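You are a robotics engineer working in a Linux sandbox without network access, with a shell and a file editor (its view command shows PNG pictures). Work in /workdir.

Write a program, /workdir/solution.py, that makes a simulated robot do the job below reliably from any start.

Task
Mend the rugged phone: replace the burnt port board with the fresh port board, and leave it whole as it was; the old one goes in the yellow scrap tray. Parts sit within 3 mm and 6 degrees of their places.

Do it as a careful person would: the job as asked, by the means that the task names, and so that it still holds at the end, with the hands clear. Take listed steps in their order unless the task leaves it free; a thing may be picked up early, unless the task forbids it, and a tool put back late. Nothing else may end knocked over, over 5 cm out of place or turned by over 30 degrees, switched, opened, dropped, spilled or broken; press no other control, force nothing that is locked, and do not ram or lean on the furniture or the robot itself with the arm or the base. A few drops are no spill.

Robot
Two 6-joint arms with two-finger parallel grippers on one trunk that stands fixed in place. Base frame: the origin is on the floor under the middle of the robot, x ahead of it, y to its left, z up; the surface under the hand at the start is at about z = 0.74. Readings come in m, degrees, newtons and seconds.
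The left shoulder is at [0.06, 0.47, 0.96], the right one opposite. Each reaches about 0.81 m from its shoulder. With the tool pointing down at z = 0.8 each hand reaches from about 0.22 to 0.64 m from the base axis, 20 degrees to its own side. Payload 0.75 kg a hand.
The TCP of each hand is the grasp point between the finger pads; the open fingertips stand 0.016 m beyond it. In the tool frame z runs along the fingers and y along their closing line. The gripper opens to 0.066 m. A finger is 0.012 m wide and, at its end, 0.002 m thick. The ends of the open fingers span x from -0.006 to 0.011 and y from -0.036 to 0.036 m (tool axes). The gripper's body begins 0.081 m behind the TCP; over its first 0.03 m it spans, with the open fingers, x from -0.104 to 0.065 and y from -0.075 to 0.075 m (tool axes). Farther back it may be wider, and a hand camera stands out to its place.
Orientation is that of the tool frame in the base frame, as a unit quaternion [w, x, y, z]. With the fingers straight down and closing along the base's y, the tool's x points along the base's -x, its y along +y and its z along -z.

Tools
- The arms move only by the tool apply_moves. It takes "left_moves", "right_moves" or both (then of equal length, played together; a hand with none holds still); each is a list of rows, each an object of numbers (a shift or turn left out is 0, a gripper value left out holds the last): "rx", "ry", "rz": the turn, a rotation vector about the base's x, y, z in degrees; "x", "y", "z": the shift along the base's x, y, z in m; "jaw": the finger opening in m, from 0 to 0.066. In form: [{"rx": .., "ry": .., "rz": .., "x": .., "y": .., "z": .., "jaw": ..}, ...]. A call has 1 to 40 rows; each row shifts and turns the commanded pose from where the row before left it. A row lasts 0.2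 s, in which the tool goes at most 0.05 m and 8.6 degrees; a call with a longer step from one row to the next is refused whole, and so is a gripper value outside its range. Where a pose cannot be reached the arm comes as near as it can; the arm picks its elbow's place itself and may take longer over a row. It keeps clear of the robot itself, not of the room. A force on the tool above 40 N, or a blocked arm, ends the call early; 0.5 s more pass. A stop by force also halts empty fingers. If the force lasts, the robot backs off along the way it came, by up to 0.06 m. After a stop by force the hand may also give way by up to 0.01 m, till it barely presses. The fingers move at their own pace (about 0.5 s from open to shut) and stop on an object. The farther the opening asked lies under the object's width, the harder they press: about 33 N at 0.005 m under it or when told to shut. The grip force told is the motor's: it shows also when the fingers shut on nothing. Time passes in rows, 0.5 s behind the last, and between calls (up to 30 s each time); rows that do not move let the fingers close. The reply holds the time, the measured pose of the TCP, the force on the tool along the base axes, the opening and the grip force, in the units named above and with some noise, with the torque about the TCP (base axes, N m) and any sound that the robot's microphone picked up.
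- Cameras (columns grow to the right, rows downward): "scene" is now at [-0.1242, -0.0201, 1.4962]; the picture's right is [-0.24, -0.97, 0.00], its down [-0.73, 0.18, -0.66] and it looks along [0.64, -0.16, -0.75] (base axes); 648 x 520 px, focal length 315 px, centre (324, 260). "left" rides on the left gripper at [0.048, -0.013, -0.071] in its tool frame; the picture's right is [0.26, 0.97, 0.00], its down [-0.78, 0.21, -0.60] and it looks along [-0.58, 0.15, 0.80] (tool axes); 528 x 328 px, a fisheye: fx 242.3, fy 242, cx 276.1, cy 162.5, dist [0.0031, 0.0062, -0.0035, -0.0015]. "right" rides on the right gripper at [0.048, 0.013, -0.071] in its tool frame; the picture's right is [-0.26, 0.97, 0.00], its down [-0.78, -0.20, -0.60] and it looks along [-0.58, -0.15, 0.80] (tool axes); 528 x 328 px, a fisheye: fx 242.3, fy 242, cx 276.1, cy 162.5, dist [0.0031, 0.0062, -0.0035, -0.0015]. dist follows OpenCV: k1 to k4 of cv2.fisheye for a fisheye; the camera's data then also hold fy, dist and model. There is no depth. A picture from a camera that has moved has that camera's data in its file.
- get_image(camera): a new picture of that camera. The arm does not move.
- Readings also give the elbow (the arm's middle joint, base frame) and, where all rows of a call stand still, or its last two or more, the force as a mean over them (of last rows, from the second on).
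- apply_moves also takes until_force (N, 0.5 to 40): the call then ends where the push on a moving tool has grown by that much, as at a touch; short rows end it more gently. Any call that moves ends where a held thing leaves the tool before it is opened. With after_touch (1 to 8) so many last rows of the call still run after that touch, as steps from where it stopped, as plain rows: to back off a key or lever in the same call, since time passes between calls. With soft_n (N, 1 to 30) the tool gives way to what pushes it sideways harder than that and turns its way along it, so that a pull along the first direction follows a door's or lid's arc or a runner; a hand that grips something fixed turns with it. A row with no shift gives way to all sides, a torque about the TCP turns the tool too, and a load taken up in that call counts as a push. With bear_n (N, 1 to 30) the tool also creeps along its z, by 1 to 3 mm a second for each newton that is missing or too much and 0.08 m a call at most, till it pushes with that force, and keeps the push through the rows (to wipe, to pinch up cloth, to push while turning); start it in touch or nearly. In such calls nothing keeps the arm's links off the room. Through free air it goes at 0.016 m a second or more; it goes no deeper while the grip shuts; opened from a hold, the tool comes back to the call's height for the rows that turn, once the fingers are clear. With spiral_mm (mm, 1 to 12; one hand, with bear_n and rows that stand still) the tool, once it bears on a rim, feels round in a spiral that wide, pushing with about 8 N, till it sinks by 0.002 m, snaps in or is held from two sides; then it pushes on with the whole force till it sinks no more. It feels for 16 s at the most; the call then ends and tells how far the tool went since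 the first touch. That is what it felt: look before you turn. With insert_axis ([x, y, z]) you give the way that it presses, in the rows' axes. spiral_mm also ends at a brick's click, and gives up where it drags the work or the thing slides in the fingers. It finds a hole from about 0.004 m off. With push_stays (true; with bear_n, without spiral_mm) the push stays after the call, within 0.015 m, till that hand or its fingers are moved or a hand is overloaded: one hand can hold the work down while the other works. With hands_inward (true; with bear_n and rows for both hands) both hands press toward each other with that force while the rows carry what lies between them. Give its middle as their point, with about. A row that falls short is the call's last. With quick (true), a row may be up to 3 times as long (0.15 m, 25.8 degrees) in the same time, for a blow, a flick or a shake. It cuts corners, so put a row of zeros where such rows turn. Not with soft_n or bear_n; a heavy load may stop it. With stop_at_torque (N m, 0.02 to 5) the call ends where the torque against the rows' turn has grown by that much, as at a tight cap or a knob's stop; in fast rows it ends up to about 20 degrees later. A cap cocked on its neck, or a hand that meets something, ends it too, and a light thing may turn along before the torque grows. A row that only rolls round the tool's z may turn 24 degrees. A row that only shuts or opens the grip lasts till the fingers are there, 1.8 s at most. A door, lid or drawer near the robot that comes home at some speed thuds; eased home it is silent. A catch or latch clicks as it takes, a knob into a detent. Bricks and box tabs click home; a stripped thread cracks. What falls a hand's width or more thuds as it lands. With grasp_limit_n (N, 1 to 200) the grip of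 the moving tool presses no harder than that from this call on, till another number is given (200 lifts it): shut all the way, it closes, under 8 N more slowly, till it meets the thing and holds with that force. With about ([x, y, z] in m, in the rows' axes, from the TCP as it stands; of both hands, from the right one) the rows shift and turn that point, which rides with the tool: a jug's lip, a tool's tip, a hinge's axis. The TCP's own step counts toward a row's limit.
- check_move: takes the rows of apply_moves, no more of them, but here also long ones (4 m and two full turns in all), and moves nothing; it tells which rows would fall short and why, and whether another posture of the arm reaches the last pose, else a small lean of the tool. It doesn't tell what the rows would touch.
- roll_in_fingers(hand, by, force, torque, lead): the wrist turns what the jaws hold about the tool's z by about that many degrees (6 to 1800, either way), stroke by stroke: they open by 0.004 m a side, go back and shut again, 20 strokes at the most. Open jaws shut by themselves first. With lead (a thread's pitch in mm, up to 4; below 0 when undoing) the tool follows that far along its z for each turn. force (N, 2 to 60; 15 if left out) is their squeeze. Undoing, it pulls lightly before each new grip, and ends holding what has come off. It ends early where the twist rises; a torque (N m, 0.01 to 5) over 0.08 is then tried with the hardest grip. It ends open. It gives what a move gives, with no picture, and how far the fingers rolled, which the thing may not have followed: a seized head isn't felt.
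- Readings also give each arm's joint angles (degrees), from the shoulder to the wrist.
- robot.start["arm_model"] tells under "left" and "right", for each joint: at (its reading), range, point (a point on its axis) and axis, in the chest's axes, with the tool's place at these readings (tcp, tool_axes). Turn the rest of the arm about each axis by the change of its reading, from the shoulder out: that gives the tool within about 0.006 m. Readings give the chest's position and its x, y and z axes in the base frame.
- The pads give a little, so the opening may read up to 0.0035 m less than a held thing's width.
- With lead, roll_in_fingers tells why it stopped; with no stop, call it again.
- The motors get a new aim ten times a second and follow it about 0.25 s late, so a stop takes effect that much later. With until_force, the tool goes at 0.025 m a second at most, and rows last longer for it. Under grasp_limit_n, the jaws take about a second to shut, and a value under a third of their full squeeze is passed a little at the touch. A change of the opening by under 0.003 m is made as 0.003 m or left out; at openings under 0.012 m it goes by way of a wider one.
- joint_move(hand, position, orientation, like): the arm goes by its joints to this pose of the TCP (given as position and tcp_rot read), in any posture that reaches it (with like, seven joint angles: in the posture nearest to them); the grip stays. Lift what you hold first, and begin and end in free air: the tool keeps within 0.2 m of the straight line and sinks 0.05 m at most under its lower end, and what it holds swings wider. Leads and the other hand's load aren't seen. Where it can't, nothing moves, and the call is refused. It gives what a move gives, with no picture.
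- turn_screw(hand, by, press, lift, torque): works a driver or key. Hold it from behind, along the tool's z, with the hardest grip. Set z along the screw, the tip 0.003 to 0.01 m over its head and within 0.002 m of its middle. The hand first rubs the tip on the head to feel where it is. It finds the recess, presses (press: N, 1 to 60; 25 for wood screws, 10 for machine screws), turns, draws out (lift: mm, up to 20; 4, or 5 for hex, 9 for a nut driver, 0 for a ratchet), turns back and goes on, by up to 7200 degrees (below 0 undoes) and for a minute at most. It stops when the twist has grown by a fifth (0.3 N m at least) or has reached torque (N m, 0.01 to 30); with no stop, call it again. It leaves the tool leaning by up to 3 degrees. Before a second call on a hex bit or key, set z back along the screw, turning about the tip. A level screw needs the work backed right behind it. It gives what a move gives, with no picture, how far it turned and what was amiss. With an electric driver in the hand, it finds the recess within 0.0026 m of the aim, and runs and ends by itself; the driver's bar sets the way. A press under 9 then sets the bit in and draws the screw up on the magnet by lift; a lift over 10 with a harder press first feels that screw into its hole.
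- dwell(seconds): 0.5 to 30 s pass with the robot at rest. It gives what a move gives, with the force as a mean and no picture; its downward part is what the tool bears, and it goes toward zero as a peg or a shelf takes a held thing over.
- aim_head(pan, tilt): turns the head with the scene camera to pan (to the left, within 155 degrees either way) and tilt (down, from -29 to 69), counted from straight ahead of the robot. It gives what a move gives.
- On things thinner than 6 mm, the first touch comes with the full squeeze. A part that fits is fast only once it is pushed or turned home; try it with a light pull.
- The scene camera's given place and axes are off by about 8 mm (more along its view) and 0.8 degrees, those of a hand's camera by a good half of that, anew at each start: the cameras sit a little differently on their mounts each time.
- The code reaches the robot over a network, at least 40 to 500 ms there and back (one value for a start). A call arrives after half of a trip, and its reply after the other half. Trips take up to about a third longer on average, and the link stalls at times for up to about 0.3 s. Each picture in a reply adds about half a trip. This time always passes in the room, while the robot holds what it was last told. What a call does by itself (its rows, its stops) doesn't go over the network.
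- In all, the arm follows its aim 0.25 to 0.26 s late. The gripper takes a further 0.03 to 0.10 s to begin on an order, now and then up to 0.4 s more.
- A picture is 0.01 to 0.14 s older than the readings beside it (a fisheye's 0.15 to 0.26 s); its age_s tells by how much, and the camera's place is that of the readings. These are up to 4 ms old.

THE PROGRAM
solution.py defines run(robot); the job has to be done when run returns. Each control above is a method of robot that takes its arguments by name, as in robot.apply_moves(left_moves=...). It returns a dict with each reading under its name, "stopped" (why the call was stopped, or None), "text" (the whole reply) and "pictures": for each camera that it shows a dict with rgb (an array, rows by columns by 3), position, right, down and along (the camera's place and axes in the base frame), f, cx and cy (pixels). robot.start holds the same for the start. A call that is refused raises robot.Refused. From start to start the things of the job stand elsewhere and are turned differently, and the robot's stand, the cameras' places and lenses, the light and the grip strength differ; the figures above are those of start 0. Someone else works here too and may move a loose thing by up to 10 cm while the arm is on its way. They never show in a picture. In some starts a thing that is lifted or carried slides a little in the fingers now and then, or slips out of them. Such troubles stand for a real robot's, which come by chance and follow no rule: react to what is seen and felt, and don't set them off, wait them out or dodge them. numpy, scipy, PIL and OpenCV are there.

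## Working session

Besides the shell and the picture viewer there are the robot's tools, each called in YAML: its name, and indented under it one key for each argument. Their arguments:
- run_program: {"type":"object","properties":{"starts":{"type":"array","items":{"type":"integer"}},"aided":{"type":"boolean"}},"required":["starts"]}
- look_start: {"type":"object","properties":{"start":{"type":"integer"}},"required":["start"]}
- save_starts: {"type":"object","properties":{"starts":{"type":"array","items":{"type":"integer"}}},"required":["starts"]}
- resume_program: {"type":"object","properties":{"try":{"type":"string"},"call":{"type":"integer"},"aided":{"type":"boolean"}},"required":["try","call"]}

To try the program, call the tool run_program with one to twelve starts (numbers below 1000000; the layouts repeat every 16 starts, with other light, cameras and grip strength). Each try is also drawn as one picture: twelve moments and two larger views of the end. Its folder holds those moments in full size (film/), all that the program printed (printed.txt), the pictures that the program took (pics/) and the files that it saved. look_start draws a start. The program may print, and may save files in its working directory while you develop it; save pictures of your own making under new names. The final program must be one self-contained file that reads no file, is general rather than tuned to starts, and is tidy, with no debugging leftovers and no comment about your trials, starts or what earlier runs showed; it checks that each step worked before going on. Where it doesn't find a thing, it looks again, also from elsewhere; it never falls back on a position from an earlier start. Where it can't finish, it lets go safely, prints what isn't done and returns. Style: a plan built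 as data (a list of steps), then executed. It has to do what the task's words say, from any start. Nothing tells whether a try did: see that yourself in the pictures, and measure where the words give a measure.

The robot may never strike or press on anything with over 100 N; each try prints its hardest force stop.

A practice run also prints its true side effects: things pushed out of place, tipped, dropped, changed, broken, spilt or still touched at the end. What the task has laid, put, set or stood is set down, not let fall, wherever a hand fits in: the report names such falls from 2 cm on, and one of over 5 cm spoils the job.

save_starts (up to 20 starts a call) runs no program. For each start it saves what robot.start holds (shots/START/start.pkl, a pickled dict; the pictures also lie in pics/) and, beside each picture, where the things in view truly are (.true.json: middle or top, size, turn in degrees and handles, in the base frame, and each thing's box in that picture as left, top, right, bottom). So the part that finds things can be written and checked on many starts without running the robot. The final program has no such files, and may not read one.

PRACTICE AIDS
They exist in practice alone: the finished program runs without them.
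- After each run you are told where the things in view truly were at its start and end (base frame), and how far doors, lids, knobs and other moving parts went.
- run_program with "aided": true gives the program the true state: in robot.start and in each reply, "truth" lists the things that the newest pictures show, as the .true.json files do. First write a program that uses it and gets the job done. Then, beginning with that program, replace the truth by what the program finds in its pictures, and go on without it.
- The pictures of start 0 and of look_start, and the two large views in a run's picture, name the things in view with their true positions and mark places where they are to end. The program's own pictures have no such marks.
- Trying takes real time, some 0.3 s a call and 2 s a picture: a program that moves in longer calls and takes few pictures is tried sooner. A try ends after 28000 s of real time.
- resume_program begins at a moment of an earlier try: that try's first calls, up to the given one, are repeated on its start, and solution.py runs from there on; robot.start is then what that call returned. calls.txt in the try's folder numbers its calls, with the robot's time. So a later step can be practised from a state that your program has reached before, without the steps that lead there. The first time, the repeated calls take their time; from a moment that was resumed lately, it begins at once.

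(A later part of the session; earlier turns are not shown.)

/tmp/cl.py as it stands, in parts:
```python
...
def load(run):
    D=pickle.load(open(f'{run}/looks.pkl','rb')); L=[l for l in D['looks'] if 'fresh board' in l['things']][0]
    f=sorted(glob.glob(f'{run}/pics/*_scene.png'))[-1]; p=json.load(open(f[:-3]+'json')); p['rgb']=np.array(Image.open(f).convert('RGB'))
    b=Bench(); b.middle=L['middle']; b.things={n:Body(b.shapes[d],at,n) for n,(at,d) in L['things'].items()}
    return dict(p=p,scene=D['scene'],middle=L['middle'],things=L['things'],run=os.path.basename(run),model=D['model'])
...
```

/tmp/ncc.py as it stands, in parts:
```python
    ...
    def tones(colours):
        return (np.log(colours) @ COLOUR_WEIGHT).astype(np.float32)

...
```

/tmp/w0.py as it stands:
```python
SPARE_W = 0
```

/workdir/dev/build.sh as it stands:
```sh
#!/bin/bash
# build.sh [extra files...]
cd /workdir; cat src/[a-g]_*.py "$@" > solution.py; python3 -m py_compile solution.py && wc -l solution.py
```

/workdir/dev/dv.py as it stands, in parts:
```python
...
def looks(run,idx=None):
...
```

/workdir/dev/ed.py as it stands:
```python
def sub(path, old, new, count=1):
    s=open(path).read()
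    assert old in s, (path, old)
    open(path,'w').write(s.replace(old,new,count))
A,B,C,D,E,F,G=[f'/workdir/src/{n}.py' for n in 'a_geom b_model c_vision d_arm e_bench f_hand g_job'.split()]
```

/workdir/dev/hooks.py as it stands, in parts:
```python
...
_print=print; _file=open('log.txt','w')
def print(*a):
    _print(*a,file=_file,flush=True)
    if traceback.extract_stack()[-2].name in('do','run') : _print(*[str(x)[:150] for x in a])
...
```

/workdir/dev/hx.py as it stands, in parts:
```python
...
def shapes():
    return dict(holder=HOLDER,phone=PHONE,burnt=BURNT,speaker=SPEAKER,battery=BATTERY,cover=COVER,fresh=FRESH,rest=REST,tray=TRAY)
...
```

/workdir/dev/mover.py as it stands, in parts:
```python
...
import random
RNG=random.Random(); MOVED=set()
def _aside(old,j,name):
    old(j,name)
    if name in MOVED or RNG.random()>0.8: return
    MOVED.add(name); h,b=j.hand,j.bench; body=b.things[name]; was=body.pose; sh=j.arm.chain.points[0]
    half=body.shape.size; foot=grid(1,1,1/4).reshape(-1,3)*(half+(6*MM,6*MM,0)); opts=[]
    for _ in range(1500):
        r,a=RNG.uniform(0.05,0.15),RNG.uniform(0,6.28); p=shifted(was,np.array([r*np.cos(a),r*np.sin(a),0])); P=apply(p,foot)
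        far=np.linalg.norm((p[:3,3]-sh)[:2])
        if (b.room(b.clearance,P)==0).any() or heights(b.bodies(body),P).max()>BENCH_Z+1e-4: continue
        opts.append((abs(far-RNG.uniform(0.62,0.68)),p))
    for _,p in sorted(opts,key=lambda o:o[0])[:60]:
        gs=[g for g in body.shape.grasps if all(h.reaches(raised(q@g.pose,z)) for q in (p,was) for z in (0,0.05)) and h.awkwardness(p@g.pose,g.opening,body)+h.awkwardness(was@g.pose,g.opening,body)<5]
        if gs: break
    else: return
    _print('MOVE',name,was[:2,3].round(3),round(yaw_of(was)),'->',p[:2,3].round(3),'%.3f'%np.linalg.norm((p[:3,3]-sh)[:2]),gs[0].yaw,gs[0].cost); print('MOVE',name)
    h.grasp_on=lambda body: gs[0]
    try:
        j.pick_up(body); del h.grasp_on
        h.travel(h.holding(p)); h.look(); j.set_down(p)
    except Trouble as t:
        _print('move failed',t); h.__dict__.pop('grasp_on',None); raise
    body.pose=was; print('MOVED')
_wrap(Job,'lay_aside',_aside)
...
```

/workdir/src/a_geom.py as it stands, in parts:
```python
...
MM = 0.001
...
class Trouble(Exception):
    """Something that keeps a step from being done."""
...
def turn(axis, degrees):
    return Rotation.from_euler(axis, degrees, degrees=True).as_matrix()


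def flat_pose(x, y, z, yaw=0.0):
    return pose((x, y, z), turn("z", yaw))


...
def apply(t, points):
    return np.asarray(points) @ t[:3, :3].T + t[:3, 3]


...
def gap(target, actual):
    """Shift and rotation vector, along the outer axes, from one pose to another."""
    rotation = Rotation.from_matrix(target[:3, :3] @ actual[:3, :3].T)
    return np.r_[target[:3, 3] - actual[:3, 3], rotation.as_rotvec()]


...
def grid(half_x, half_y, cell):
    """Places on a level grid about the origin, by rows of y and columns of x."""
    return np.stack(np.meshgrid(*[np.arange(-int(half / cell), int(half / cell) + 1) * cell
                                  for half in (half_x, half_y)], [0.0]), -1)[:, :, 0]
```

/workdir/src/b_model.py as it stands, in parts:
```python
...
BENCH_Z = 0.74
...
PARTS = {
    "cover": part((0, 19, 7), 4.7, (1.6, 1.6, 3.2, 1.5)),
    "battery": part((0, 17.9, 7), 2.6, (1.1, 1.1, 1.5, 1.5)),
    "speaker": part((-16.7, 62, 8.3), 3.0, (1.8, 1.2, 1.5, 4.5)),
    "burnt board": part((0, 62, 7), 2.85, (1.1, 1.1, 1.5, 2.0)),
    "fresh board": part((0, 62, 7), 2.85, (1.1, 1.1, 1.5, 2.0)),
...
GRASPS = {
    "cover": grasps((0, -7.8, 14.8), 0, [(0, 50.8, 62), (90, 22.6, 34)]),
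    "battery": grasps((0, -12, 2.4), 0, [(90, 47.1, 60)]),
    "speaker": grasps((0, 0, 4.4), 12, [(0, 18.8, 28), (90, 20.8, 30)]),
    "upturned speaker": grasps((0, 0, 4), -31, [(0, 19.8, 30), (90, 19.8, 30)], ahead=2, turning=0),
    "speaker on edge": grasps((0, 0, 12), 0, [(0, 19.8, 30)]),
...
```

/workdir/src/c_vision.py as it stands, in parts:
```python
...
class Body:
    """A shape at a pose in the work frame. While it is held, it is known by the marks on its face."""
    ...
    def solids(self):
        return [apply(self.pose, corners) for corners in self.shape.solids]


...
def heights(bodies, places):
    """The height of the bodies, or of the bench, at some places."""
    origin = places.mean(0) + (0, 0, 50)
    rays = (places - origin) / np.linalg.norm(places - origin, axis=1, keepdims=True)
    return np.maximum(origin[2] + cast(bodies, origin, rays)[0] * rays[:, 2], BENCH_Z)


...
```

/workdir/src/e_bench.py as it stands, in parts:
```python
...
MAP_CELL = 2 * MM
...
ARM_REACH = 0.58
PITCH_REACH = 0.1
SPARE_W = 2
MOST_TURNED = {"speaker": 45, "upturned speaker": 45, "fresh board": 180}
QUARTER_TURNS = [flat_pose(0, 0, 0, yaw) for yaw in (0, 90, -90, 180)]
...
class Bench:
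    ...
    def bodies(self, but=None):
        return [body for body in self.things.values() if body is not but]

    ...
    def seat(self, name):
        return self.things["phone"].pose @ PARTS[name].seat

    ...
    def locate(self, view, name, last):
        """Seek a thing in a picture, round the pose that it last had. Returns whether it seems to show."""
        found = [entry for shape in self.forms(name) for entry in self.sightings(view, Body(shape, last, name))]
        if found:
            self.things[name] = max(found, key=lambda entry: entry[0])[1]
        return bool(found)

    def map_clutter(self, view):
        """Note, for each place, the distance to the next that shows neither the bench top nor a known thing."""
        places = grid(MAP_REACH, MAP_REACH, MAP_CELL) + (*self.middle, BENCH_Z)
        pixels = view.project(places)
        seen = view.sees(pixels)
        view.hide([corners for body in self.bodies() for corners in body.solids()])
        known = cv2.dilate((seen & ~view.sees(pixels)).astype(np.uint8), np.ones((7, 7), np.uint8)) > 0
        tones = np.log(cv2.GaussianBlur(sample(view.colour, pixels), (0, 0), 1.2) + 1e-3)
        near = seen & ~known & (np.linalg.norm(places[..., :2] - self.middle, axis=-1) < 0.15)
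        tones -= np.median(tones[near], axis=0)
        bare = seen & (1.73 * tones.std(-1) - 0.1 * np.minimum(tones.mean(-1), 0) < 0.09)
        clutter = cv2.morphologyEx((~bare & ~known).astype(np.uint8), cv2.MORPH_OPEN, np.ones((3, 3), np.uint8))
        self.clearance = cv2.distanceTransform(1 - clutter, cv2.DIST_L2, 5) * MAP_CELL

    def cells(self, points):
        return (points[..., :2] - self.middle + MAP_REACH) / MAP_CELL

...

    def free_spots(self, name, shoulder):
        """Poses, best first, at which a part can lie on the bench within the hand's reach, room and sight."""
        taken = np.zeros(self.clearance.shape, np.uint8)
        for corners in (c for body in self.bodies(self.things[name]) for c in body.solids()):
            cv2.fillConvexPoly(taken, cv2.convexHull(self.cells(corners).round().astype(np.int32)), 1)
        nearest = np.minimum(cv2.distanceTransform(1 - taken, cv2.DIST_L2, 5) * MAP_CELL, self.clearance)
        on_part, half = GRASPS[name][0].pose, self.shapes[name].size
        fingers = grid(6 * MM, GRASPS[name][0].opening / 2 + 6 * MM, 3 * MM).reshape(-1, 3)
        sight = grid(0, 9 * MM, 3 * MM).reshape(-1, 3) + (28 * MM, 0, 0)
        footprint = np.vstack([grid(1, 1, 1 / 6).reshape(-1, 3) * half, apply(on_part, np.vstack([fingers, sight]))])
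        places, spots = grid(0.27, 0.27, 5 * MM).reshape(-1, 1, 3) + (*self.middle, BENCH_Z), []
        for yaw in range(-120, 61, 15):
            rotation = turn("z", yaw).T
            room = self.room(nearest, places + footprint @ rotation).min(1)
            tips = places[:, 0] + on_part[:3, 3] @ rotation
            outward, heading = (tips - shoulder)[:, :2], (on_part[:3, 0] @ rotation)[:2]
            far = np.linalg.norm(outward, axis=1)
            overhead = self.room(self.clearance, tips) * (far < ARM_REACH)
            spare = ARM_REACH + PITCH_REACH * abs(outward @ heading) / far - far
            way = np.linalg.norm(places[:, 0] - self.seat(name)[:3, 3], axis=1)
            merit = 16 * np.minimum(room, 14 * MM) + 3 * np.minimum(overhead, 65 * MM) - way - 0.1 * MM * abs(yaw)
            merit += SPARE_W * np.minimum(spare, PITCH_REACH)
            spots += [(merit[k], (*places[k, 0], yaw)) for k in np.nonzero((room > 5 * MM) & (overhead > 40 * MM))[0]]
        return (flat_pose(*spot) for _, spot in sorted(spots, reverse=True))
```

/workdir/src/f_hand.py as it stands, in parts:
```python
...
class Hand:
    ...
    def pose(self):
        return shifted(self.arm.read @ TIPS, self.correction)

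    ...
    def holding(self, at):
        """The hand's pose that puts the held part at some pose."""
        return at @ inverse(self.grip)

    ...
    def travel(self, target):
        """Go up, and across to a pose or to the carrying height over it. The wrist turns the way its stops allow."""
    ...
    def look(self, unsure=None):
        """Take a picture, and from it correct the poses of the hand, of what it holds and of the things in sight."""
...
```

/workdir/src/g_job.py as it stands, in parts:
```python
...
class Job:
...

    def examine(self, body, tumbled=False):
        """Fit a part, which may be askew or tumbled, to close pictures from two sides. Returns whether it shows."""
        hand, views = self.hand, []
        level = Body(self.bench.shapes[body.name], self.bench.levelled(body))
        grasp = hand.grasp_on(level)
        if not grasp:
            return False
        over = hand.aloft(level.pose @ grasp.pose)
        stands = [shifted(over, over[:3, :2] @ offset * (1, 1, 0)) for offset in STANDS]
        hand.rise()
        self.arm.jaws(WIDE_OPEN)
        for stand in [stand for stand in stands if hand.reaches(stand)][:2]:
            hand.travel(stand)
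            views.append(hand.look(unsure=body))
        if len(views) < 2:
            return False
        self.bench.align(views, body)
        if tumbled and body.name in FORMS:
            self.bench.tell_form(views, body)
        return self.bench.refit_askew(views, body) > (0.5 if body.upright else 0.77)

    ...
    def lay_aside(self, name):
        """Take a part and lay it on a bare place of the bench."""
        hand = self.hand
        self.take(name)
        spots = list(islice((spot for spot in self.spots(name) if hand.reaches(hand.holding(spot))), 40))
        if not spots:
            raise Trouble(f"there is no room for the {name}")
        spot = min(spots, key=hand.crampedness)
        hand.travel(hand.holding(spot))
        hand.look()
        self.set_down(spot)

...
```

View /workdir/pics/s1.png

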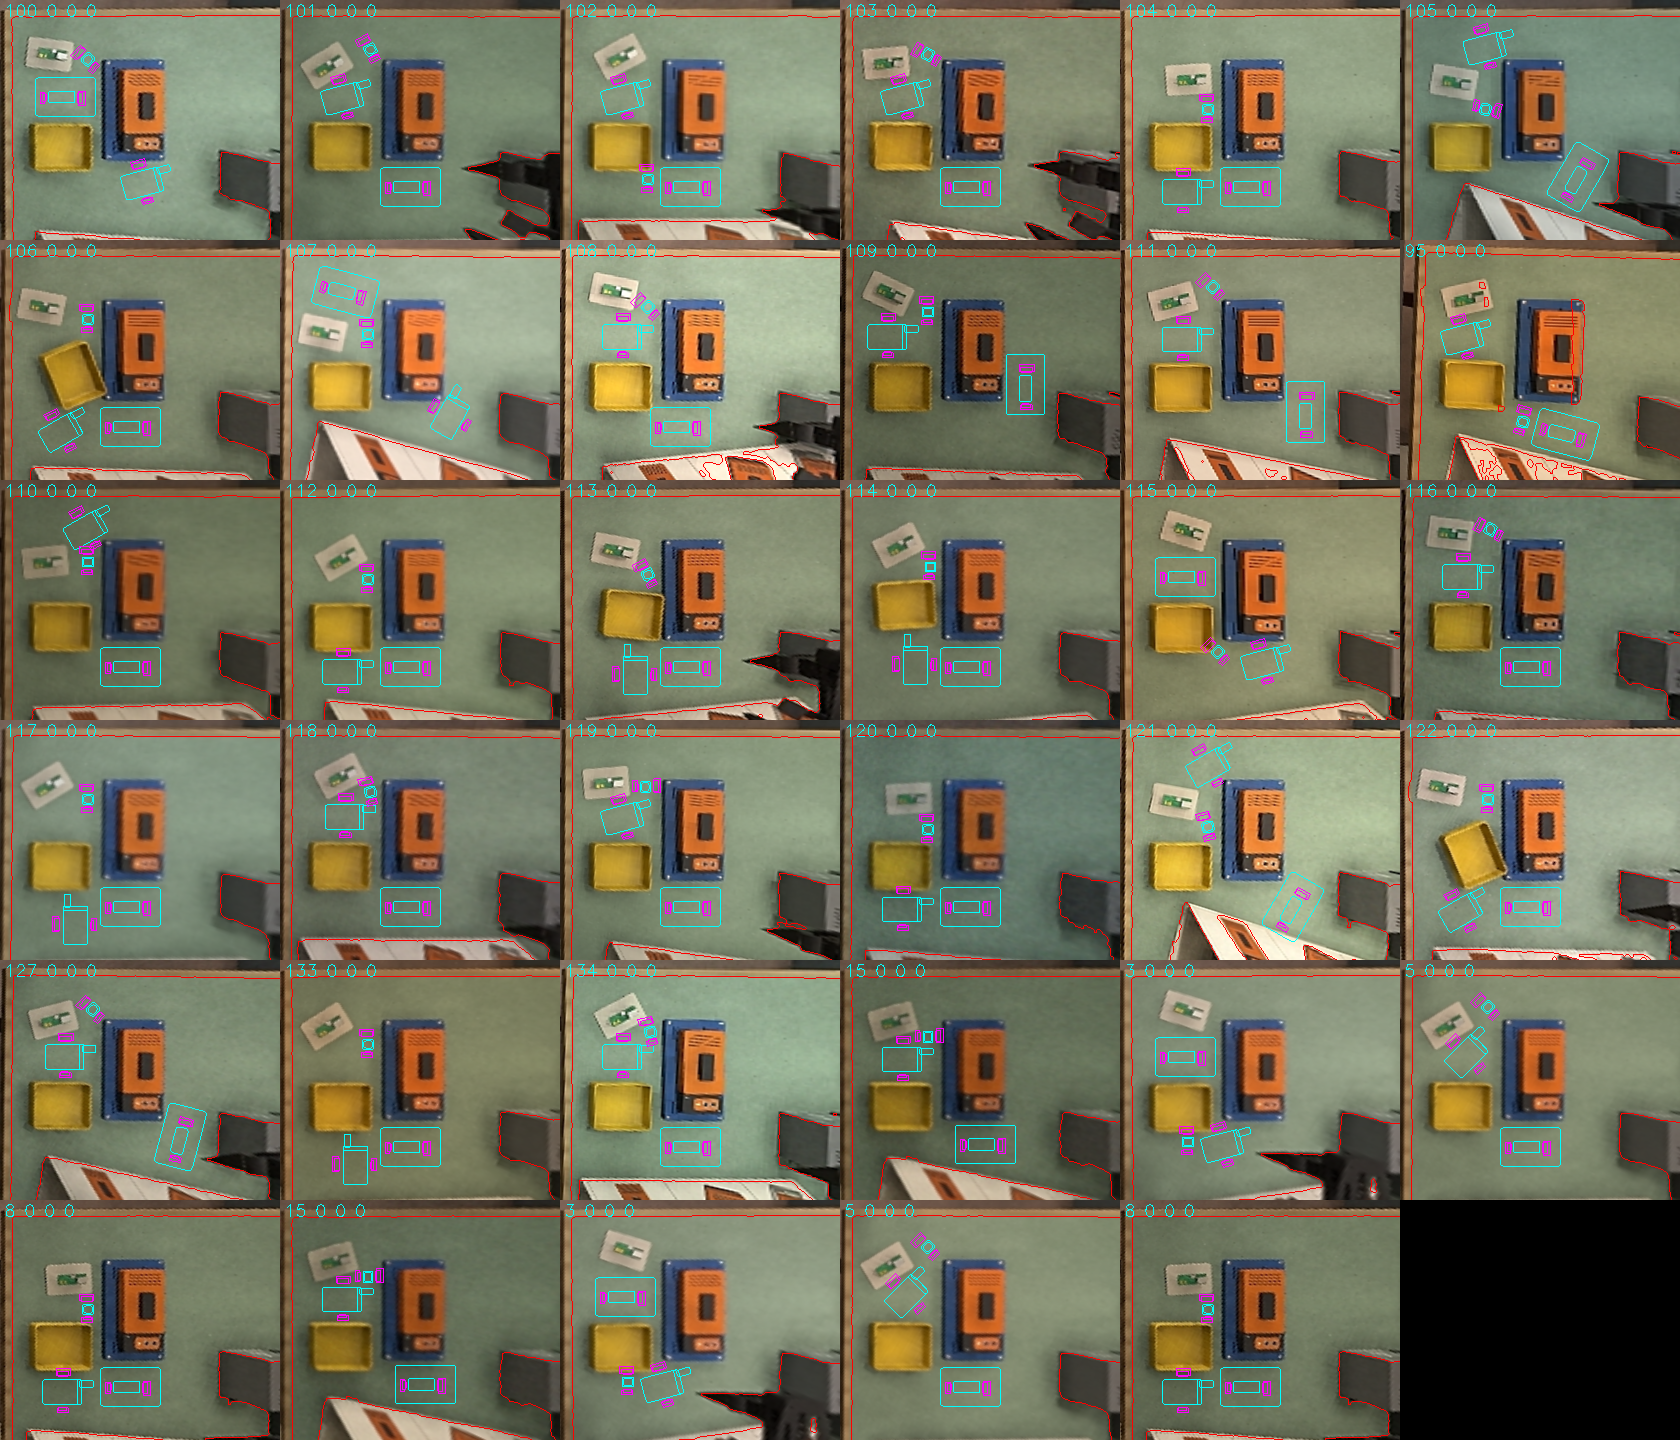

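```bash
cd /workdir && cat > /tmp/e4.py <<'EOF'
exec(open('/workdir/dev/ed.py').read())
sub(E,"(1.73 * tones.std(-1) - 0.1 * np.minimum(tones.mean(-1), 0) < 0.09)","(tones.std(-1) + 0.06 * abs(tones.mean(-1)) < 0.052)")
sub(E,"SPARE_W = 2\n","")
s=open(E).read()
sub(E,s[s.index("    def free_spots"):],'''    def free_spots(self, name, shoulder):
        """Poses, best first, at which a part can lie on the bench within the hand's reach, room and sight.

        Reach to spare counts for a place; pitching the hand adds to it the more, the more that faces outward there.
        """
        taken = np.zeros(self.clearance.shape, np.uint8)
        for corners in (c for body in self.bodies(self.things[name]) for c in body.solids()):
            cv2.fillConvexPoly(taken, cv2.convexHull(self.cells(corners).round().astype(np.int32)), 1)
        nearest = np.minimum(cv2.distanceTransform(1 - taken, cv2.DIST_L2, 5) * MAP_CELL, self.clearance)
        on_part, half = GRASPS[name][0].pose, self.shapes[name].size
        fingers = grid(6 * MM, GRASPS[name][0].opening / 2 + 6 * MM, 3 * MM).reshape(-1, 3)
        sight = grid(0, 9 * MM, 3 * MM).reshape(-1, 3) + (28 * MM, 0, 0)
        footprint = np.vstack([grid(1, 1, 1 / 6).reshape(-1, 3) * half, apply(on_part, np.vstack([fingers, sight]))])
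        places, spots = grid(0.27, 0.27, 5 * MM).reshape(-1, 1, 3) + (*self.middle, BENCH_Z), []
        way = np.linalg.norm(places[:, 0] - self.seat(name)[:3, 3], axis=1)
        for yaw in range(-120, 61, 15):
            rotation = turn("z", yaw).T
            room = self.room(nearest, places + footprint @ rotation).min(1)
            tips = places[:, 0] + on_part[:3, 3] @ rotation
            outward, heading = (tips - shoulder)[:, :2], (on_part[:3, 0] @ rotation)[:2]
            far, overhead = np.linalg.norm(outward, axis=1), self.room(self.clearance, tips)
            spare = ARM_REACH - far + PITCH_REACH * abs(outward @ heading) / far
            merit = np.minimum(np.c_[room, overhead, spare], np.array([14, 65, 100]) * MM) @ (16, 3, 2) - way
            fit_for_it = np.nonzero((room > 5 * MM) & (overhead > 40 * MM) & (far < ARM_REACH))[0]
            spots += [(merit[k] - 0.1 * MM * abs(yaw), (*places[k, 0], yaw)) for k in fit_for_it]
        return (flat_pose(*spot) for _, spot in sorted(spots, reverse=True))
''')
sub(E,"fit_for_it","usable",2)
EOF
python3 /tmp/e4.py; python3 /tmp/c3.py 6 12 s1 & python3 /tmp/c3.py 18 24 s2; wait; python3 -c "
import cv2,numpy as np
cv2.imwrite('/workdir/pics/s1.png',np.vstack([cv2.imread('/workdir/pics/s%d.png'%k) for k in (1,2)]))"; sed -i 's/RNG.random()>0.8/RNG.random()>0.9/; s/RNG.uniform(0.05,0.15),/RNG.uniform(0.05,0.3),/; s/(b.room(b.clearance,P)==0).any()/(b.room(b.clearance,P)==0).any() or b.room(b.clearance,p[:3,3])<0.05/; s/RNG.uniform(0.62,0.68)/aim/; s/opts=\[\]/opts=[]; aim=RNG.uniform(0.6,0.67)/' dev/mover.py; dev/build.sh dev/hooks.py dev/mover.py
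```

```text
1779 solution.py
```

View /workdir/pics/s1.png

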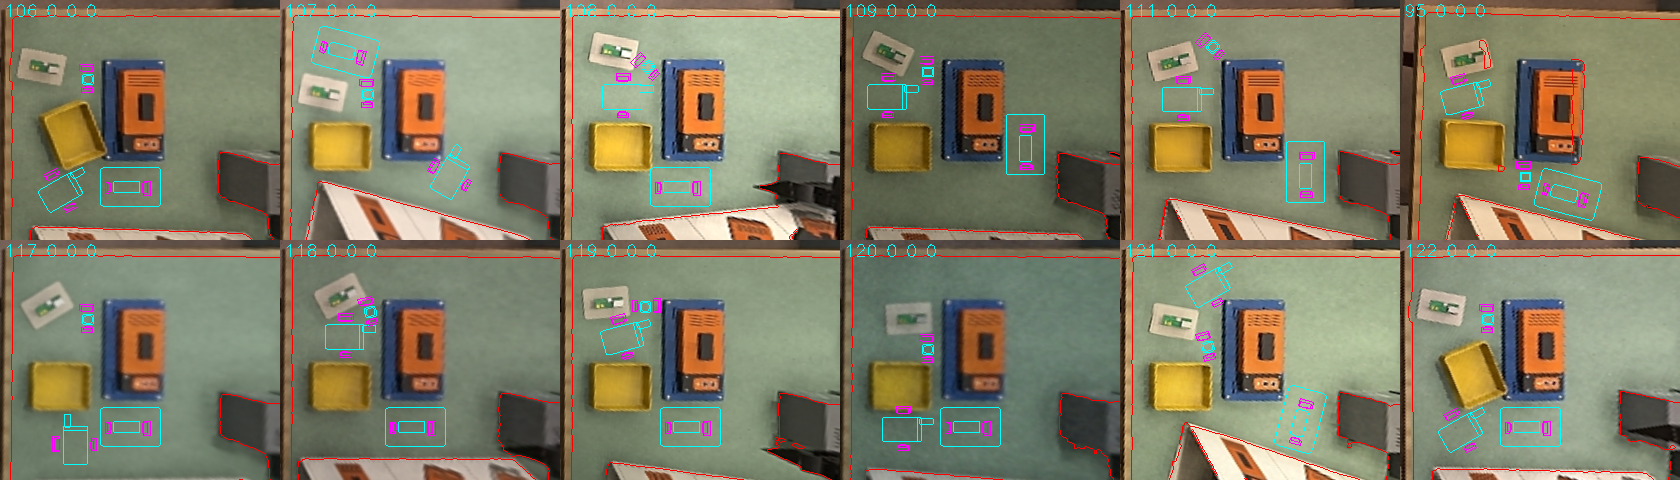

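run_program:
  starts: [15,9,4,6]
  aided: true

```text
start 15: the program ran to its end; ended at 831 s after 544 calls; force stops 0; side effects: none; picture: runs/069_start15/film.png
truly, at the start (base frame, m): fresh port board middle [0.343, -0.038, 0.756], turned -165.0 degrees; orange back cover middle [0.5, -0.116, 0.768], turned 180.0 degrees; yellow scrap tray top [0.35, -0.205, 0.744], turned -180.0 degrees; leaflet middle [0.52, -0.443, 0.873], turned 168.0 degrees; board rest middle [0.343, -0.038, 0.746], turned -165.0 degrees; yellow scrap tray middle [0.35, -0.205, 0.752], turned -180.0 degrees; rugged phone middle [0.5, -0.135, 0.759], turned 180.0 degrees
truly, at the end (base frame, m): fresh port board middle [0.501, -0.072, 0.761], turned -180.0 degrees; orange back cover middle [0.5, -0.115, 0.768], turned -180.0 degrees; burnt port board middle [0.35, -0.206, 0.748], turned 180.0 degrees; yellow scrap tray top [0.35, -0.205, 0.744], turned 180.0 degrees; board rest middle [0.343, -0.038, 0.746], turned -165.0 degrees; yellow scrap tray middle [0.35, -0.205, 0.752], turned 180.0 degrees; rugged phone middle [0.5, -0.135, 0.759], turned -180.0 degrees; leaflet middle [0.52, -0.443, 0.873], turned 168.0 degrees
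MOVE cover [ 0.55 -0.28] -90 -> [ 0.63 -0.28] 0.597 0 0
take the battery out: the battery slipped out of the fingers
MOVE battery [ 0.39 -0.11] -90 -> [ 0.64 -0.21] 0.632 90 10
MOVE speaker [ 0.43 -0.06] -90 -> [ 0.45 -0.  ] 0.609 0 20
put the speaker back: the speaker isn't where it was
put the battery back: the battery isn't where it was
press the cover home: the cover isn't where it was
The phone is mended, and the burnt board lies in the tray.

start 9: the program ran to its end; ended at 512 s after 380 calls; force stops 0; side effects: none; picture: runs/069_start9/film.png
truly, at the start (base frame, m): fresh port board middle [0.345, -0.08, 0.756], turned 170.0 degrees; orange back cover middle [0.5, -0.116, 0.768], turned 180.0 degrees; yellow scrap tray top [0.35, -0.205, 0.744], turned -180.0 degrees; board rest middle [0.345, -0.08, 0.746], turned 170.0 degrees; rugged phone middle [0.5, -0.135, 0.759], turned 180.0 degrees; leaflet middle [0.543, -0.436, 0.873], turned 162.0 degrees; yellow scrap tray middle [0.35, -0.205, 0.752], turned -180.0 degrees
truly, at the end (base frame, m): fresh port board middle [0.501, -0.073, 0.761], turned 179.0 degrees; orange back cover middle [0.5, -0.115, 0.768], turned 180.0 degrees; burnt port board middle [0.351, -0.205, 0.748], turned 180.0 degrees; yellow scrap tray top [0.35, -0.205, 0.744], turned 180.0 degrees; board rest middle [0.345, -0.08, 0.746], turned 170.0 degrees; yellow scrap tray middle [0.35, -0.205, 0.752], turned 180.0 degrees; rugged phone middle [0.5, -0.135, 0.759], turned 180.0 degrees; leaflet middle [0.543, -0.436, 0.873], turned 162.0 degrees
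MOVE battery [0.4 0. ] -75 -> [ 0.62 -0.11] 0.667 270 55
put the battery back: the battery isn't where it was
The phone is mended, and the burnt board lies in the tray.

start 4: the program ran to its end; ended at 2103 s after 1005 calls; force stops 0; side effects: none; picture: runs/069_start4/film.png
truly, at the start (base frame, m): fresh port board middle [0.337, -0.024, 0.756], turned 173.0 degrees; orange back cover middle [0.5, -0.116, 0.768], turned 180.0 degrees; yellow scrap tray top [0.35, -0.205, 0.744], turned -180.0 degrees; leaflet middle [0.515, -0.484, 0.873], turned 176.0 degrees; board rest middle [0.337, -0.024, 0.746], turned 173.0 degrees; yellow scrap tray middle [0.35, -0.205, 0.752], turned -180.0 degrees; rugged phone middle [0.5, -0.135, 0.759], turned 180.0 degrees
truly, at the end (base frame, m): fresh port board middle [0.5, -0.073, 0.761], turned -180.0 degrees; orange back cover middle [0.5, -0.116, 0.768], turned -180.0 degrees; burnt port board middle [0.35, -0.205, 0.748], turned 180.0 degrees; yellow scrap tray top [0.35, -0.205, 0.744], turned 180.0 degrees; yellow scrap tray middle [0.35, -0.205, 0.752], turned 180.0 degrees; board rest middle [0.337, -0.024, 0.746], turned 173.0 degrees; rugged phone middle [0.5, -0.135, 0.759], turned -180.0 degrees; leaflet middle [0.515, -0.484, 0.873], turned 176.0 degrees
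MOVE cover [ 0.37 -0.1 ] -90 -> [ 0.63 -0.11] 0.669 90 65
MOVE battery [ 0.58 -0.26] -30 -> [ 0.61 -0.2 ] 0.612 90 10
MOVE speaker [ 0.42 -0.01] 60 -> [ 0.6  -0.14] 0.633 0 10
move failed the speaker isn't where it was
take the speaker out: the speaker isn't where it was
take the speaker out: the speaker can't be found
take the speaker out: the speaker can't be found
take the speaker out: the speaker can't be found
take the speaker out: the speaker can't be found
take the speaker out: the speaker can't be found
put the battery back: the battery isn't where it was
put the battery back: the battery slipped out of the fingers
press the cover home: the cover isn't where it was
The phone is mended, and the burnt board lies in the tray.

start 6: the program ran to its end; ended at 903 s after 551 calls; force stops 0; side effects: none; picture: runs/069_start6/film.png
truly, at the start (base frame, m): fresh port board middle [0.357, -0.029, 0.756], turned -152.0 degrees; orange back cover middle [0.5, -0.116, 0.768], turned -180.0 degrees; yellow scrap tray top [0.35, -0.205, 0.744], turned -180.0 degrees; board rest middle [0.357, -0.029, 0.746], turned -152.0 degrees; yellow scrap tray middle [0.35, -0.205, 0.752], turned -180.0 degrees; rugged phone middle [0.5, -0.135, 0.759], turned -180.0 degrees; leaflet middle [0.492, -0.446, 0.873], turned -180.0 degrees
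truly, at the end (base frame, m): fresh port board middle [0.5, -0.072, 0.761], turned -180.0 degrees; speaker module middle [0.483, -0.073, 0.762], turned -180.0 degrees; large battery middle [0.623, -0.261, 0.758], turned 90.0 degrees; orange back cover middle [0.612, -0.297, 0.751], turned 90.0 degrees; burnt port board middle [0.35, -0.205, 0.748], turned 180.0 degrees; yellow scrap tray top [0.35, -0.205, 0.744], turned -180.0 degrees; yellow scrap tray middle [0.35, -0.205, 0.752], turned -180.0 degrees; board rest middle [0.357, -0.029, 0.746], turned -152.0 degrees; rugged phone middle [0.5, -0.134, 0.759], turned -180.0 degrees; leaflet middle [0.492, -0.446, 0.873], turned -180.0 degrees
MOVE cover [ 0.52 -0.28] -90 -> [ 0.63 -0.29] 0.598 0 0
MOVE battery [ 0.4  -0.11] -90 -> [ 0.64 -0.26] 0.618 90 0
MOVE speaker [ 0.44 -0.06] 15 -> [ 0.64 -0.16] 0.660 0 10
put the speaker back: the speaker isn't where it was
put the speaker back: the speaker isn't in its seat
put the battery back: the battery isn't where it was
put the battery back: something holds the hand back
put the battery back: something holds the hand back
put the battery back: something holds the hand back
put the battery back: something holds the hand back
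put the battery back: something holds the hand back
put the battery back: something holds the hand back
put the battery back: something holds the hand back
Not done: put the battery back; press the cover home; draw the hand away.
```

```bash
cd /workdir && for p in "061_start100 batt" "066_start134 spea" "067_start15 batt" "051_start78 batt" "050_start68 spea" "050_start69 spea" "049_start63 batt"; do set -- $p; echo "#### $p"; grep -v "refit\|held\|SLID" runs/$1/log.txt | grep "^==\|$2:\|isn't where" | sed -E "s/.* (L[0-9]+) .*($2:[0-9.]+\/[0-9]+).*/\1 \2/; s/\(t=.*//; s/$2://" | tr '\n' ' ' | sed 's/.*== put the burnt/== put the burnt/' | cut -c1-700; echo; done; python3 - <<'E'
import pickle
D=pickle.load(open('/workdir/runs/067_start15/looks.pkl','rb')); last=None
for i,L in enumerate(D['looks']):
    t=[(t['centre'],t['yaw']) for t in L['truth'] or [] if t['name']=='large battery' and 'centre' in t]
    if t and i>40 and i<100: print(i,L['tag'],L['held'],t[0] if t!=last else '.',end=' | '); last=t
E
```

```text
#### 061_start100 batt
== put the burnt board in the tray  L34 0.96/120 L35 0.97/62 L36 0.98/59 L37 0.89/36 L38 0.85/40 L39 0.99/83 L40 1.00/36 L41 0.93/46 L42 0.74/47 L43 0.96/167 L44 0.97/167 == put the fresh board in  L51 0.95/166 L52 0.94/54 L53 0.95/58 L54 1.00/54 == put the speaker back  L62 1.00/28 L66 0.94/77 == put the battery back  L67 0.04/206 put the battery back: the battery isn't where it was L74 0.97/186 L75 0.99/206 L76 0.99/206 L77 1.00/206 L78 0.97/186 L79 1.00/394 L80 1.00/394 L81 1.00/394 L82 1.00/394 L83 0.99/184 L84 0.90/206 L85 0.95/206 L86 0.94/206 L87 0.98/206 L88 0.97/187 L89 1.00/392 L90 1.00/392 L91 1.00/392 L92 1.00/392 == press the cover home  L95 0.97/151 L96 0.98/51 L97 1.00/48 L98 

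#### 066_start134 spea
== put the burnt board in the tray  L34 0.83/81 L35 0.91/57 L36 0.89/57 L37 0.98/45 L38 0.98/46 L39 0.84/64 == put the fresh board in  L45 0.91/93 L46 0.92/66 L47 0.94/64 L48 0.93/43 L49 0.90/41 L50 0.95/58 L51 0.88/81 L52 0.92/53 L53 0.94/52 L54 0.96/52 L55 0.86/81 L56 0.84/90 == put the speaker back  L57 1.00/93 L58 0.01/93 put the speaker back: the speaker isn't where it was L62 0.98/93 L63 1.00/84 L64 1.00/84 L65 1.00/84 L66 0.96/68 L67 1.00/132 L71 0.82/83 L72 0.86/83 L73 0.86/83 L74 0.84/83 L75 0.85/68 L76 1.00/136 L77 0.79/136 L78 0.98/136 L79 0.99/136 L80 1.00/93 L81 1.00/84 L82 1.00/84 L83 0.99/93 L84 0.97/93 L85 0.96/68 L86 0.97/119 L87 0.96/119 L88 0.97/119 L89 0.96/119 == put the

#### 067_start15 batt
== put the burnt board in the tray  L48 0.84/165 L49 0.92/156 L50 1.00/109 L51 0.83/165 L52 0.85/165 == put the fresh board in  L53 0.21/199 L54 0.25/159 L55 0.24/169 L56 0.26/150 L57 0.25/160 L58 0.19/186 == put the speaker back  L64 0.12/170 L65 0.03/124 L66 0.04/122 L67 0.03/115 L68 0.03/100 L69 0.01/102 L74 0.00/85 == put the battery back  L75 0.29/206 put the battery back: the battery isn't where it was L79 0.98/206 L80 0.98/206 L81 0.97/206 L82 0.99/206 L83 0.98/188 L84 1.00/396 L85 1.00/396 L86 1.00/396 L87 1.00/396 == press the cover home  == draw the hand away  

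#### 051_start78 batt

#### 050_start68 spea

#### 050_start69 spea

#### 049_start63 batt
== put the burnt board in the tray  L40 0.85/164 L41 0.93/167 L42 0.94/160 L43 0.84/166 L44 0.87/166 == put the fresh board in  L45 0.05/199 L46 0.06/167 L47 0.06/167 L48 0.07/160 L49 0.06/163 L50 0.05/189 == put the speaker back  L56 0.01/171 L57 0.02/124 L58 0.02/118 L59 0.03/121 L60 0.03/100 L61 0.02/102 L66 0.00/89 == put the battery back  L67 0.07/206 put the battery back: the battery isn't where it was L71 0.97/206 L72 0.99/206 L73 1.00/206 L74 1.00/206 L75 0.99/189 L76 1.00/394 L77 1.00/394 L78 1.00/394 L79 1.00/394 == press the cover home  == draw the hand away  

41 set_down None ([0.376, -0.114, 0.745], 89.0) | 42 pick_up None . | 43 pick_up None . | 44 pick_up None . | 45 pick_up None . | 46 hold None . | 47 pick_up burnt board . | 48 scrap burnt board . | 49 lower burnt board . | 50 lower burnt board . | 51 set_down None . | 52 scrap None . | 53 pick_up None ([0.345, -0.11, 0.745], 90.0) | 54 pick_up None . | 55 pick_up None . | 56 pick_up None . | 57 hold None . | 58 pick_up fresh board . | 63 examine None . | 64 pick_up None . | 65 pick_up None . | 66 pick_up None . | 67 pick_up None . | 68 hold None . | 69 pick_up speaker . | 70 put_in speaker . | 71 put_in speaker . | 72 put_in speaker . | 73 examine None . | 74 examine None . | 75 pick_up None . | 76 find None . | 77 examine None . | 78 examine None . | 79 pick_up None . | 80 pick_up None . | 81 pick_up None . | 82 pick_up None . | 83 hold None ([0.345, -0.11, 0.746], 89.0) | 84 pick_up battery ([0.344, -0.11, 0.761], 89.0) | 85 put_in battery ([0.499, -0.112, 0.789], 180.0) | 86 put_in battery ([0.499, -0.117, 0.766], -180.0) | 87 put_in battery ([0.5, -0.117, 0.766], -180.0) | 88 examine None ([0.5, -0.117, 0.762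], -180.0) | 89 examine None . | grep: runs/051_start78/log.txt: No such file or directory
grep: runs/050_start68/log.txt: No such file or directory
grep: runs/050_start69/log.txt: No such file or directory
```

```bash
cd /workdir && cat runs/06[12367]_*/log.txt | grep " lay_aside tips" | grep -oE "(cove|batt|spea):[0-9.]+/[0-9]+" | awk -F'[:/]' '$2<0.6{print}' | sort | tr '\n' ' '; echo; cat runs/06[12367]_*/log.txt | grep -c " lay_aside tips"; grep " lay_aside tips" runs/06[12367]_*/log.txt | grep -E "(cove|batt|spea):0\.[0-3]" | cut -c1-220
```

```text
batt:0.55/93 cove:0.34/85 cove:0.35/81 cove:0.43/79 cove:0.48/87 
118
runs/063_start15/log.txt:  222 #148 L39 lay_aside tips [-137.3   21.    37.3] dc [-0.1  0.3 -0.2  0.1  0.   0.1] batt:1.00/390 hold:1.00/109 phon:0.80/826 spea:0.78/82 burn:0.85/54 tray:0.83/126 boar:1.00/82 fres:0.84/10
runs/063_start15/log.txt:  636 #430 L120 lay_aside tips [-137.9   20.1   39. ] dc [-0.1 -0.   0.2  0.3 -0.2  0.3] batt:1.00/394 hold:0.99/109 phon:0.80/816 burn:0.94/109 tray:0.96/108 boar:1.00/82 fres:0.90/63 cove:0.35/
```

```bash
cd /workdir && cat > /tmp/e5.py <<'EOF'
exec(open('/workdir/dev/ed.py').read())
sub(E,'''    def map_clutter(self, view):''','''    def relocate(self, view, body):
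        """Seek a body that doesn't show where it lay. Returns whether it shows elsewhere; if not, it is left there."""
        del self.things[body.name]
        found = self.things[body.name] if self.locate(view, body.name, body.pose) else body
        moved = np.linalg.norm(gap(found.pose, body.pose)[:2]) > 10 * MM
        self.things[body.name] = found if moved else body
        return moved

    def map_clutter(self, view):''')
sub(G,'''    def examine(self, body, tumbled=False):''','''    def look_round(self):
        """Look, and make sure that no part on the bench has been moved, since it might lie in the way now."""
        view = self.hand.look()
        for body, match in self.hand.matches.items():
            aside = body.name in PARTS and body.pose[2, 3] < BENCH_Z + 2 * MM
            if aside and match.count >= 30 and match.share < 0.33 and self.bench.relocate(view, body):
                raise Trouble(f"the {body.name} has been moved")

    def examine(self, body, tumbled=False):''')
sub(G,'''        hand.travel(hand.holding(spot))
        hand.look()
''','''        hand.travel(hand.holding(spot))
        self.look_round()
''')
s=open('/workdir/dev/mover.py').read()
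s=s.replace("RNG=random.Random(); MOVED=set()","RNG=random.Random(); MOVED={}; BLOCK=False")
s=s.replace("if name in MOVED or RNG.random()>0.9: return","if name in MOVED or RNG.random()>0.9 and not BLOCK or BLOCK and name!='battery': return")
s=s.replace("MOVED.add(name); h,b","MOVED[name]=None; h,b")
s=s.replace("heights(b.bodies(body),P)","heights(b.bodies(body)+[x for x in MOVED.values() if x],P)")
s=s.replace("opts.append((abs(far-aim),p))","opts.append((np.linalg.norm(gap(p,spot)[:2]) if BLOCK else abs(far-aim),p))")
s=s.replace("    for _ in range(1500):","    spot=next(j.spots('speaker')); _print('spot',spot[:2,3].round(3)) if BLOCK else 0\n    for _ in range(1500):")
s=s.replace("RNG.uniform(0.05,0.3),","RNG.uniform(0.03,0.2),").replace("(6*MM,6*MM,0)","(3*MM,3*MM,0)")
s=s.replace("    body.pose=was;","    MOVED[name]=Body(body.shape,body.pose,name); body.pose=was;")
open('/workdir/dev/mover.py','w').write(s)
EOF
python3 /tmp/e5.py; echo "BLOCK=True" > /tmp/w0.py; dev/build.sh dev/hooks.py dev/mover.py /tmp/w0.py; awk 'length>120' src/*.py; grep -v "refit " runs/069_start6/log.txt | sed -n '/== put the speaker back/,/== put the battery/p' | grep -v "tips\|held" | cut -c1-200
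```

```text
1797 solution.py
== put the speaker back (t=393, call 259)
      GRASP speaker (0, 0) [ 0.44 -0.06  0.74]
put the speaker back: the speaker isn't where it was
      locate False False
      locate upturned speaker [546.1 -40.8 754.2 -34.5  -1.7  13.4]
      FORM speaker on edge 95 []
         refit_askew speaker 0.46/0 [ 5.7 79.3 11.5  5.2 -5.6 88.9] 
      locate speaker on edge [486.5 -63.2 759.6   2.3 -52.5  -5.4]
      FORM upturned speaker 88 [([0.624, -0.163, 0.744], -165.0, 0)]
         refit_askew speaker 0.64/0 [-28.9  65.7   8.2   0.   -0.   87.4] [([0.624, -0.163, 0.744], -165.0, 0)]
      locate speaker on edge [465.8 -56.  753.9   0.2 -66.8  -1.2]
      FORM speaker on edge -178 [([0.624, -0.163, 0.744], -165.0, 0)]
         refit_askew speaker 0.54/0 [ -55.1   73.3   -0.    -0.     0.  -176.1] [([0.624, -0.163, 0.744], -165.0, 0)]
      locate speaker [ 647.5 -155.9  740.     0.     0.    17.6]
      FORM speaker 15 [([0.624, -0.163, 0.744], -165.0, 0)]
         refit_askew speaker 0.89/0 [121.7 -29.3  -8.7  -0.1  -0.1  15. ] [([0.624, -0.163, 0.744], -165.0, 0)]
      GRASP speaker (0, 10) [ 0.64 -0.15  0.74]
         settle H-0.4,0.2,-2.7,0.1 -> [ 0.6  0.3  0.8 -0.1 -0.1  0.2] wind 0.2
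         settle -1.5,0.1,-0.3,0.0 -> [-0.6 -0.1 -0.2  0.1  0.1  0.1] wind 0.0
         settle H0.0,-1.2,-2.5,0.1 -> [-1.1 -0.8 -0.5 -0.1  0.4 -0.1] wind 0.4
         RELEASE speaker [ 0.    0.    1.31 -0.11  0.04  0.  ]
      GRASP speaker (0, 0) [ 0.44 -0.06  0.74]
         settle H0.5,1.2,1.1,0.0 H-0.8,-1.3,-1.3,-0.1 -> [ 0.9  1.1  0.8  0.3 -0.2  0.1] wind 0.1
         settle H0.8,1.0,-1.4,0.1 -> [ 0.3  0.  -0.2 -0.  -0.1 -0.1] wind 0.2
         RELEASE speaker [-0.41 -0.27  3.04 -0.22  0.19  0.1 ]
         refit_askew speaker 0.76/0 [-14.9  61.6   8.2   0.    0.    0.9] [([0.485, -0.073, 0.762], -180.0, 0)]
put the speaker back: the speaker isn't in its seat
      GRASP speaker (0, 0) [ 0.51 -0.07  0.76]
         settle H1.3,-1.5,-0.3,-0.1 -> [-0.  -0.5 -0.9 -0.  -0.  -0. ] wind 0.0
         settle H0.7,0.4,-1.5,-0.1 -> [ 0.5 -0.2 -0.1 -0.1 -0.  -0.2] wind 0.2
         settle H-0.7,-0.3,-2.6,-0.3 H-0.9,-0.4,-1.7,-0.0 H-0.8,-0.9,-1.7,0.0 -> [-0.7 -1.5 -1.6 -0.2  0.2 -0. ] wind 1.5
         settle H1.2,-0.2,1.3,0.2 H-2.3,-1.7,-0.1,-0.4 1.0,-0.5,0.3,0.1 -0.8,-0.1,0.4,0.0 -0.3,0.6,0.3,0.1 -0.2,0.5,0.1,0.1 -0.2,0.5,-0.0,0.1 -> [-0.3  0.4 -0.1 -0.2 -0.2  0.1] wind 0.7
         RELEASE speaker [ 0.37 -0.38  4.34  0.24  0.18 -0.13]
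         refit_askew speaker 0.71/0 [-16.6  61.5   8.2   0.    0.   -0.5] [([0.483, -0.073, 0.762], -180.0, 0)]
== put the battery back (t=630, call 396)
```

run_program:
  starts: [13,7,4]
  aided: true

```text
start 13: the program ran to its end; ended at 447 s after 319 calls; force stops 0; side effects: none; picture: runs/070_start13/film.png
truly, at the start (base frame, m): fresh port board middle [0.333, -0.074, 0.756], turned 155.0 degrees; orange back cover middle [0.5, -0.166, 0.768], turned 180.0 degrees; yellow scrap tray top [0.35, -0.255, 0.744], turned -180.0 degrees; board rest middle [0.333, -0.074, 0.746], turned 155.0 degrees; leaflet middle [0.501, -0.518, 0.873], turned 178.0 degrees; yellow scrap tray middle [0.35, -0.255, 0.752], turned -180.0 degrees; rugged phone middle [0.5, -0.185, 0.759], turned 180.0 degrees
truly, at the end (base frame, m): fresh port board middle [0.5, -0.123, 0.761], turned 180.0 degrees; orange back cover middle [0.5, -0.166, 0.768], turned -180.0 degrees; burnt port board middle [0.351, -0.255, 0.748], turned 179.0 degrees; yellow scrap tray top [0.35, -0.255, 0.744], turned 180.0 degrees; yellow scrap tray middle [0.35, -0.255, 0.752], turned 180.0 degrees; board rest middle [0.333, -0.074, 0.746], turned 155.0 degrees; rugged phone middle [0.5, -0.185, 0.759], turned -180.0 degrees; leaflet middle [0.501, -0.518, 0.873], turned 178.0 degrees
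spot [ 0.42 -0.12]
MOVE battery [ 0.35 -0.17] -90 -> [ 0.39 -0.16] 0.454 90 0
take the speaker out: the battery has been moved
The phone is mended, and the burnt board lies in the tray.

start 7: the program ran to its end; ended at 846 s after 478 calls; force stops 0; side effects: none; picture: runs/070_start7/film.png
truly, at the start (base frame, m): fresh port board middle [0.329, -0.042, 0.756], turned -175.0 degrees; orange back cover middle [0.5, -0.116, 0.768], turned 180.0 degrees; yellow scrap tray top [0.35, -0.205, 0.744], turned -180.0 degrees; board rest middle [0.329, -0.042, 0.746], turned -175.0 degrees; leaflet middle [0.536, -0.478, 0.873], turned 173.0 degrees; yellow scrap tray middle [0.35, -0.205, 0.752], turned -180.0 degrees; rugged phone middle [0.5, -0.135, 0.759], turned 180.0 degrees
truly, at the end (base frame, m): fresh port board middle [0.5, -0.073, 0.761], turned -180.0 degrees; orange back cover middle [0.5, -0.116, 0.768], turned -180.0 degrees; burnt port board middle [0.35, -0.206, 0.748], turned 180.0 degrees; yellow scrap tray top [0.35, -0.205, 0.744], turned -180.0 degrees; board rest middle [0.329, -0.042, 0.746], turned -175.0 degrees; yellow scrap tray middle [0.35, -0.205, 0.752], turned -180.0 degrees; rugged phone middle [0.5, -0.135, 0.759], turned -180.0 degrees; leaflet middle [0.536, -0.478, 0.873], turned 173.0 degrees
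spot [ 0.43 -0.02]
MOVE battery [ 0.39 -0.12] -75 -> [ 0.45 -0.01] 0.604 90 10
put the speaker back: the speaker isn't where it was
put the speaker back: something holds the hand back
put the speaker back: the battery has been moved
put the battery back: the battery isn't where it was
put the battery back: the battery slipped out of the fingers
The phone is mended, and the burnt board lies in the tray.

start 4: the program ran to its end; ended at 698 s after 391 calls; force stops 0; side effects: none; picture: runs/070_start4/film.png
truly, at the start (base frame, m): fresh port board middle [0.337, -0.024, 0.756], turned 173.0 degrees; orange back cover middle [0.5, -0.116, 0.768], turned 180.0 degrees; yellow scrap tray top [0.35, -0.205, 0.744], turned -180.0 degrees; leaflet middle [0.515, -0.484, 0.873], turned 176.0 degrees; board rest middle [0.337, -0.024, 0.746], turned 173.0 degrees; yellow scrap tray middle [0.35, -0.205, 0.752], turned -180.0 degrees; rugged phone middle [0.5, -0.135, 0.759], turned 180.0 degrees
truly, at the end (base frame, m): fresh port board middle [0.5, -0.073, 0.761], turned -180.0 degrees; orange back cover middle [0.5, -0.116, 0.768], turned -180.0 degrees; burnt port board middle [0.349, -0.206, 0.748], turned 180.0 degrees; yellow scrap tray top [0.35, -0.205, 0.744], turned -180.0 degrees; yellow scrap tray middle [0.35, -0.205, 0.752], turned -180.0 degrees; board rest middle [0.337, -0.024, 0.746], turned 173.0 degrees; rugged phone middle [0.5, -0.135, 0.759], turned -180.0 degrees; leaflet middle [0.515, -0.484, 0.873], turned 176.0 degrees
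spot [ 0.41 -0.01]
MOVE battery [ 0.58 -0.26] -30 -> [ 0.61 -0.1 ] 0.663 270 55
put the battery back: the battery isn't where it was
The phone is mended, and the burnt board lies in the tray.
```

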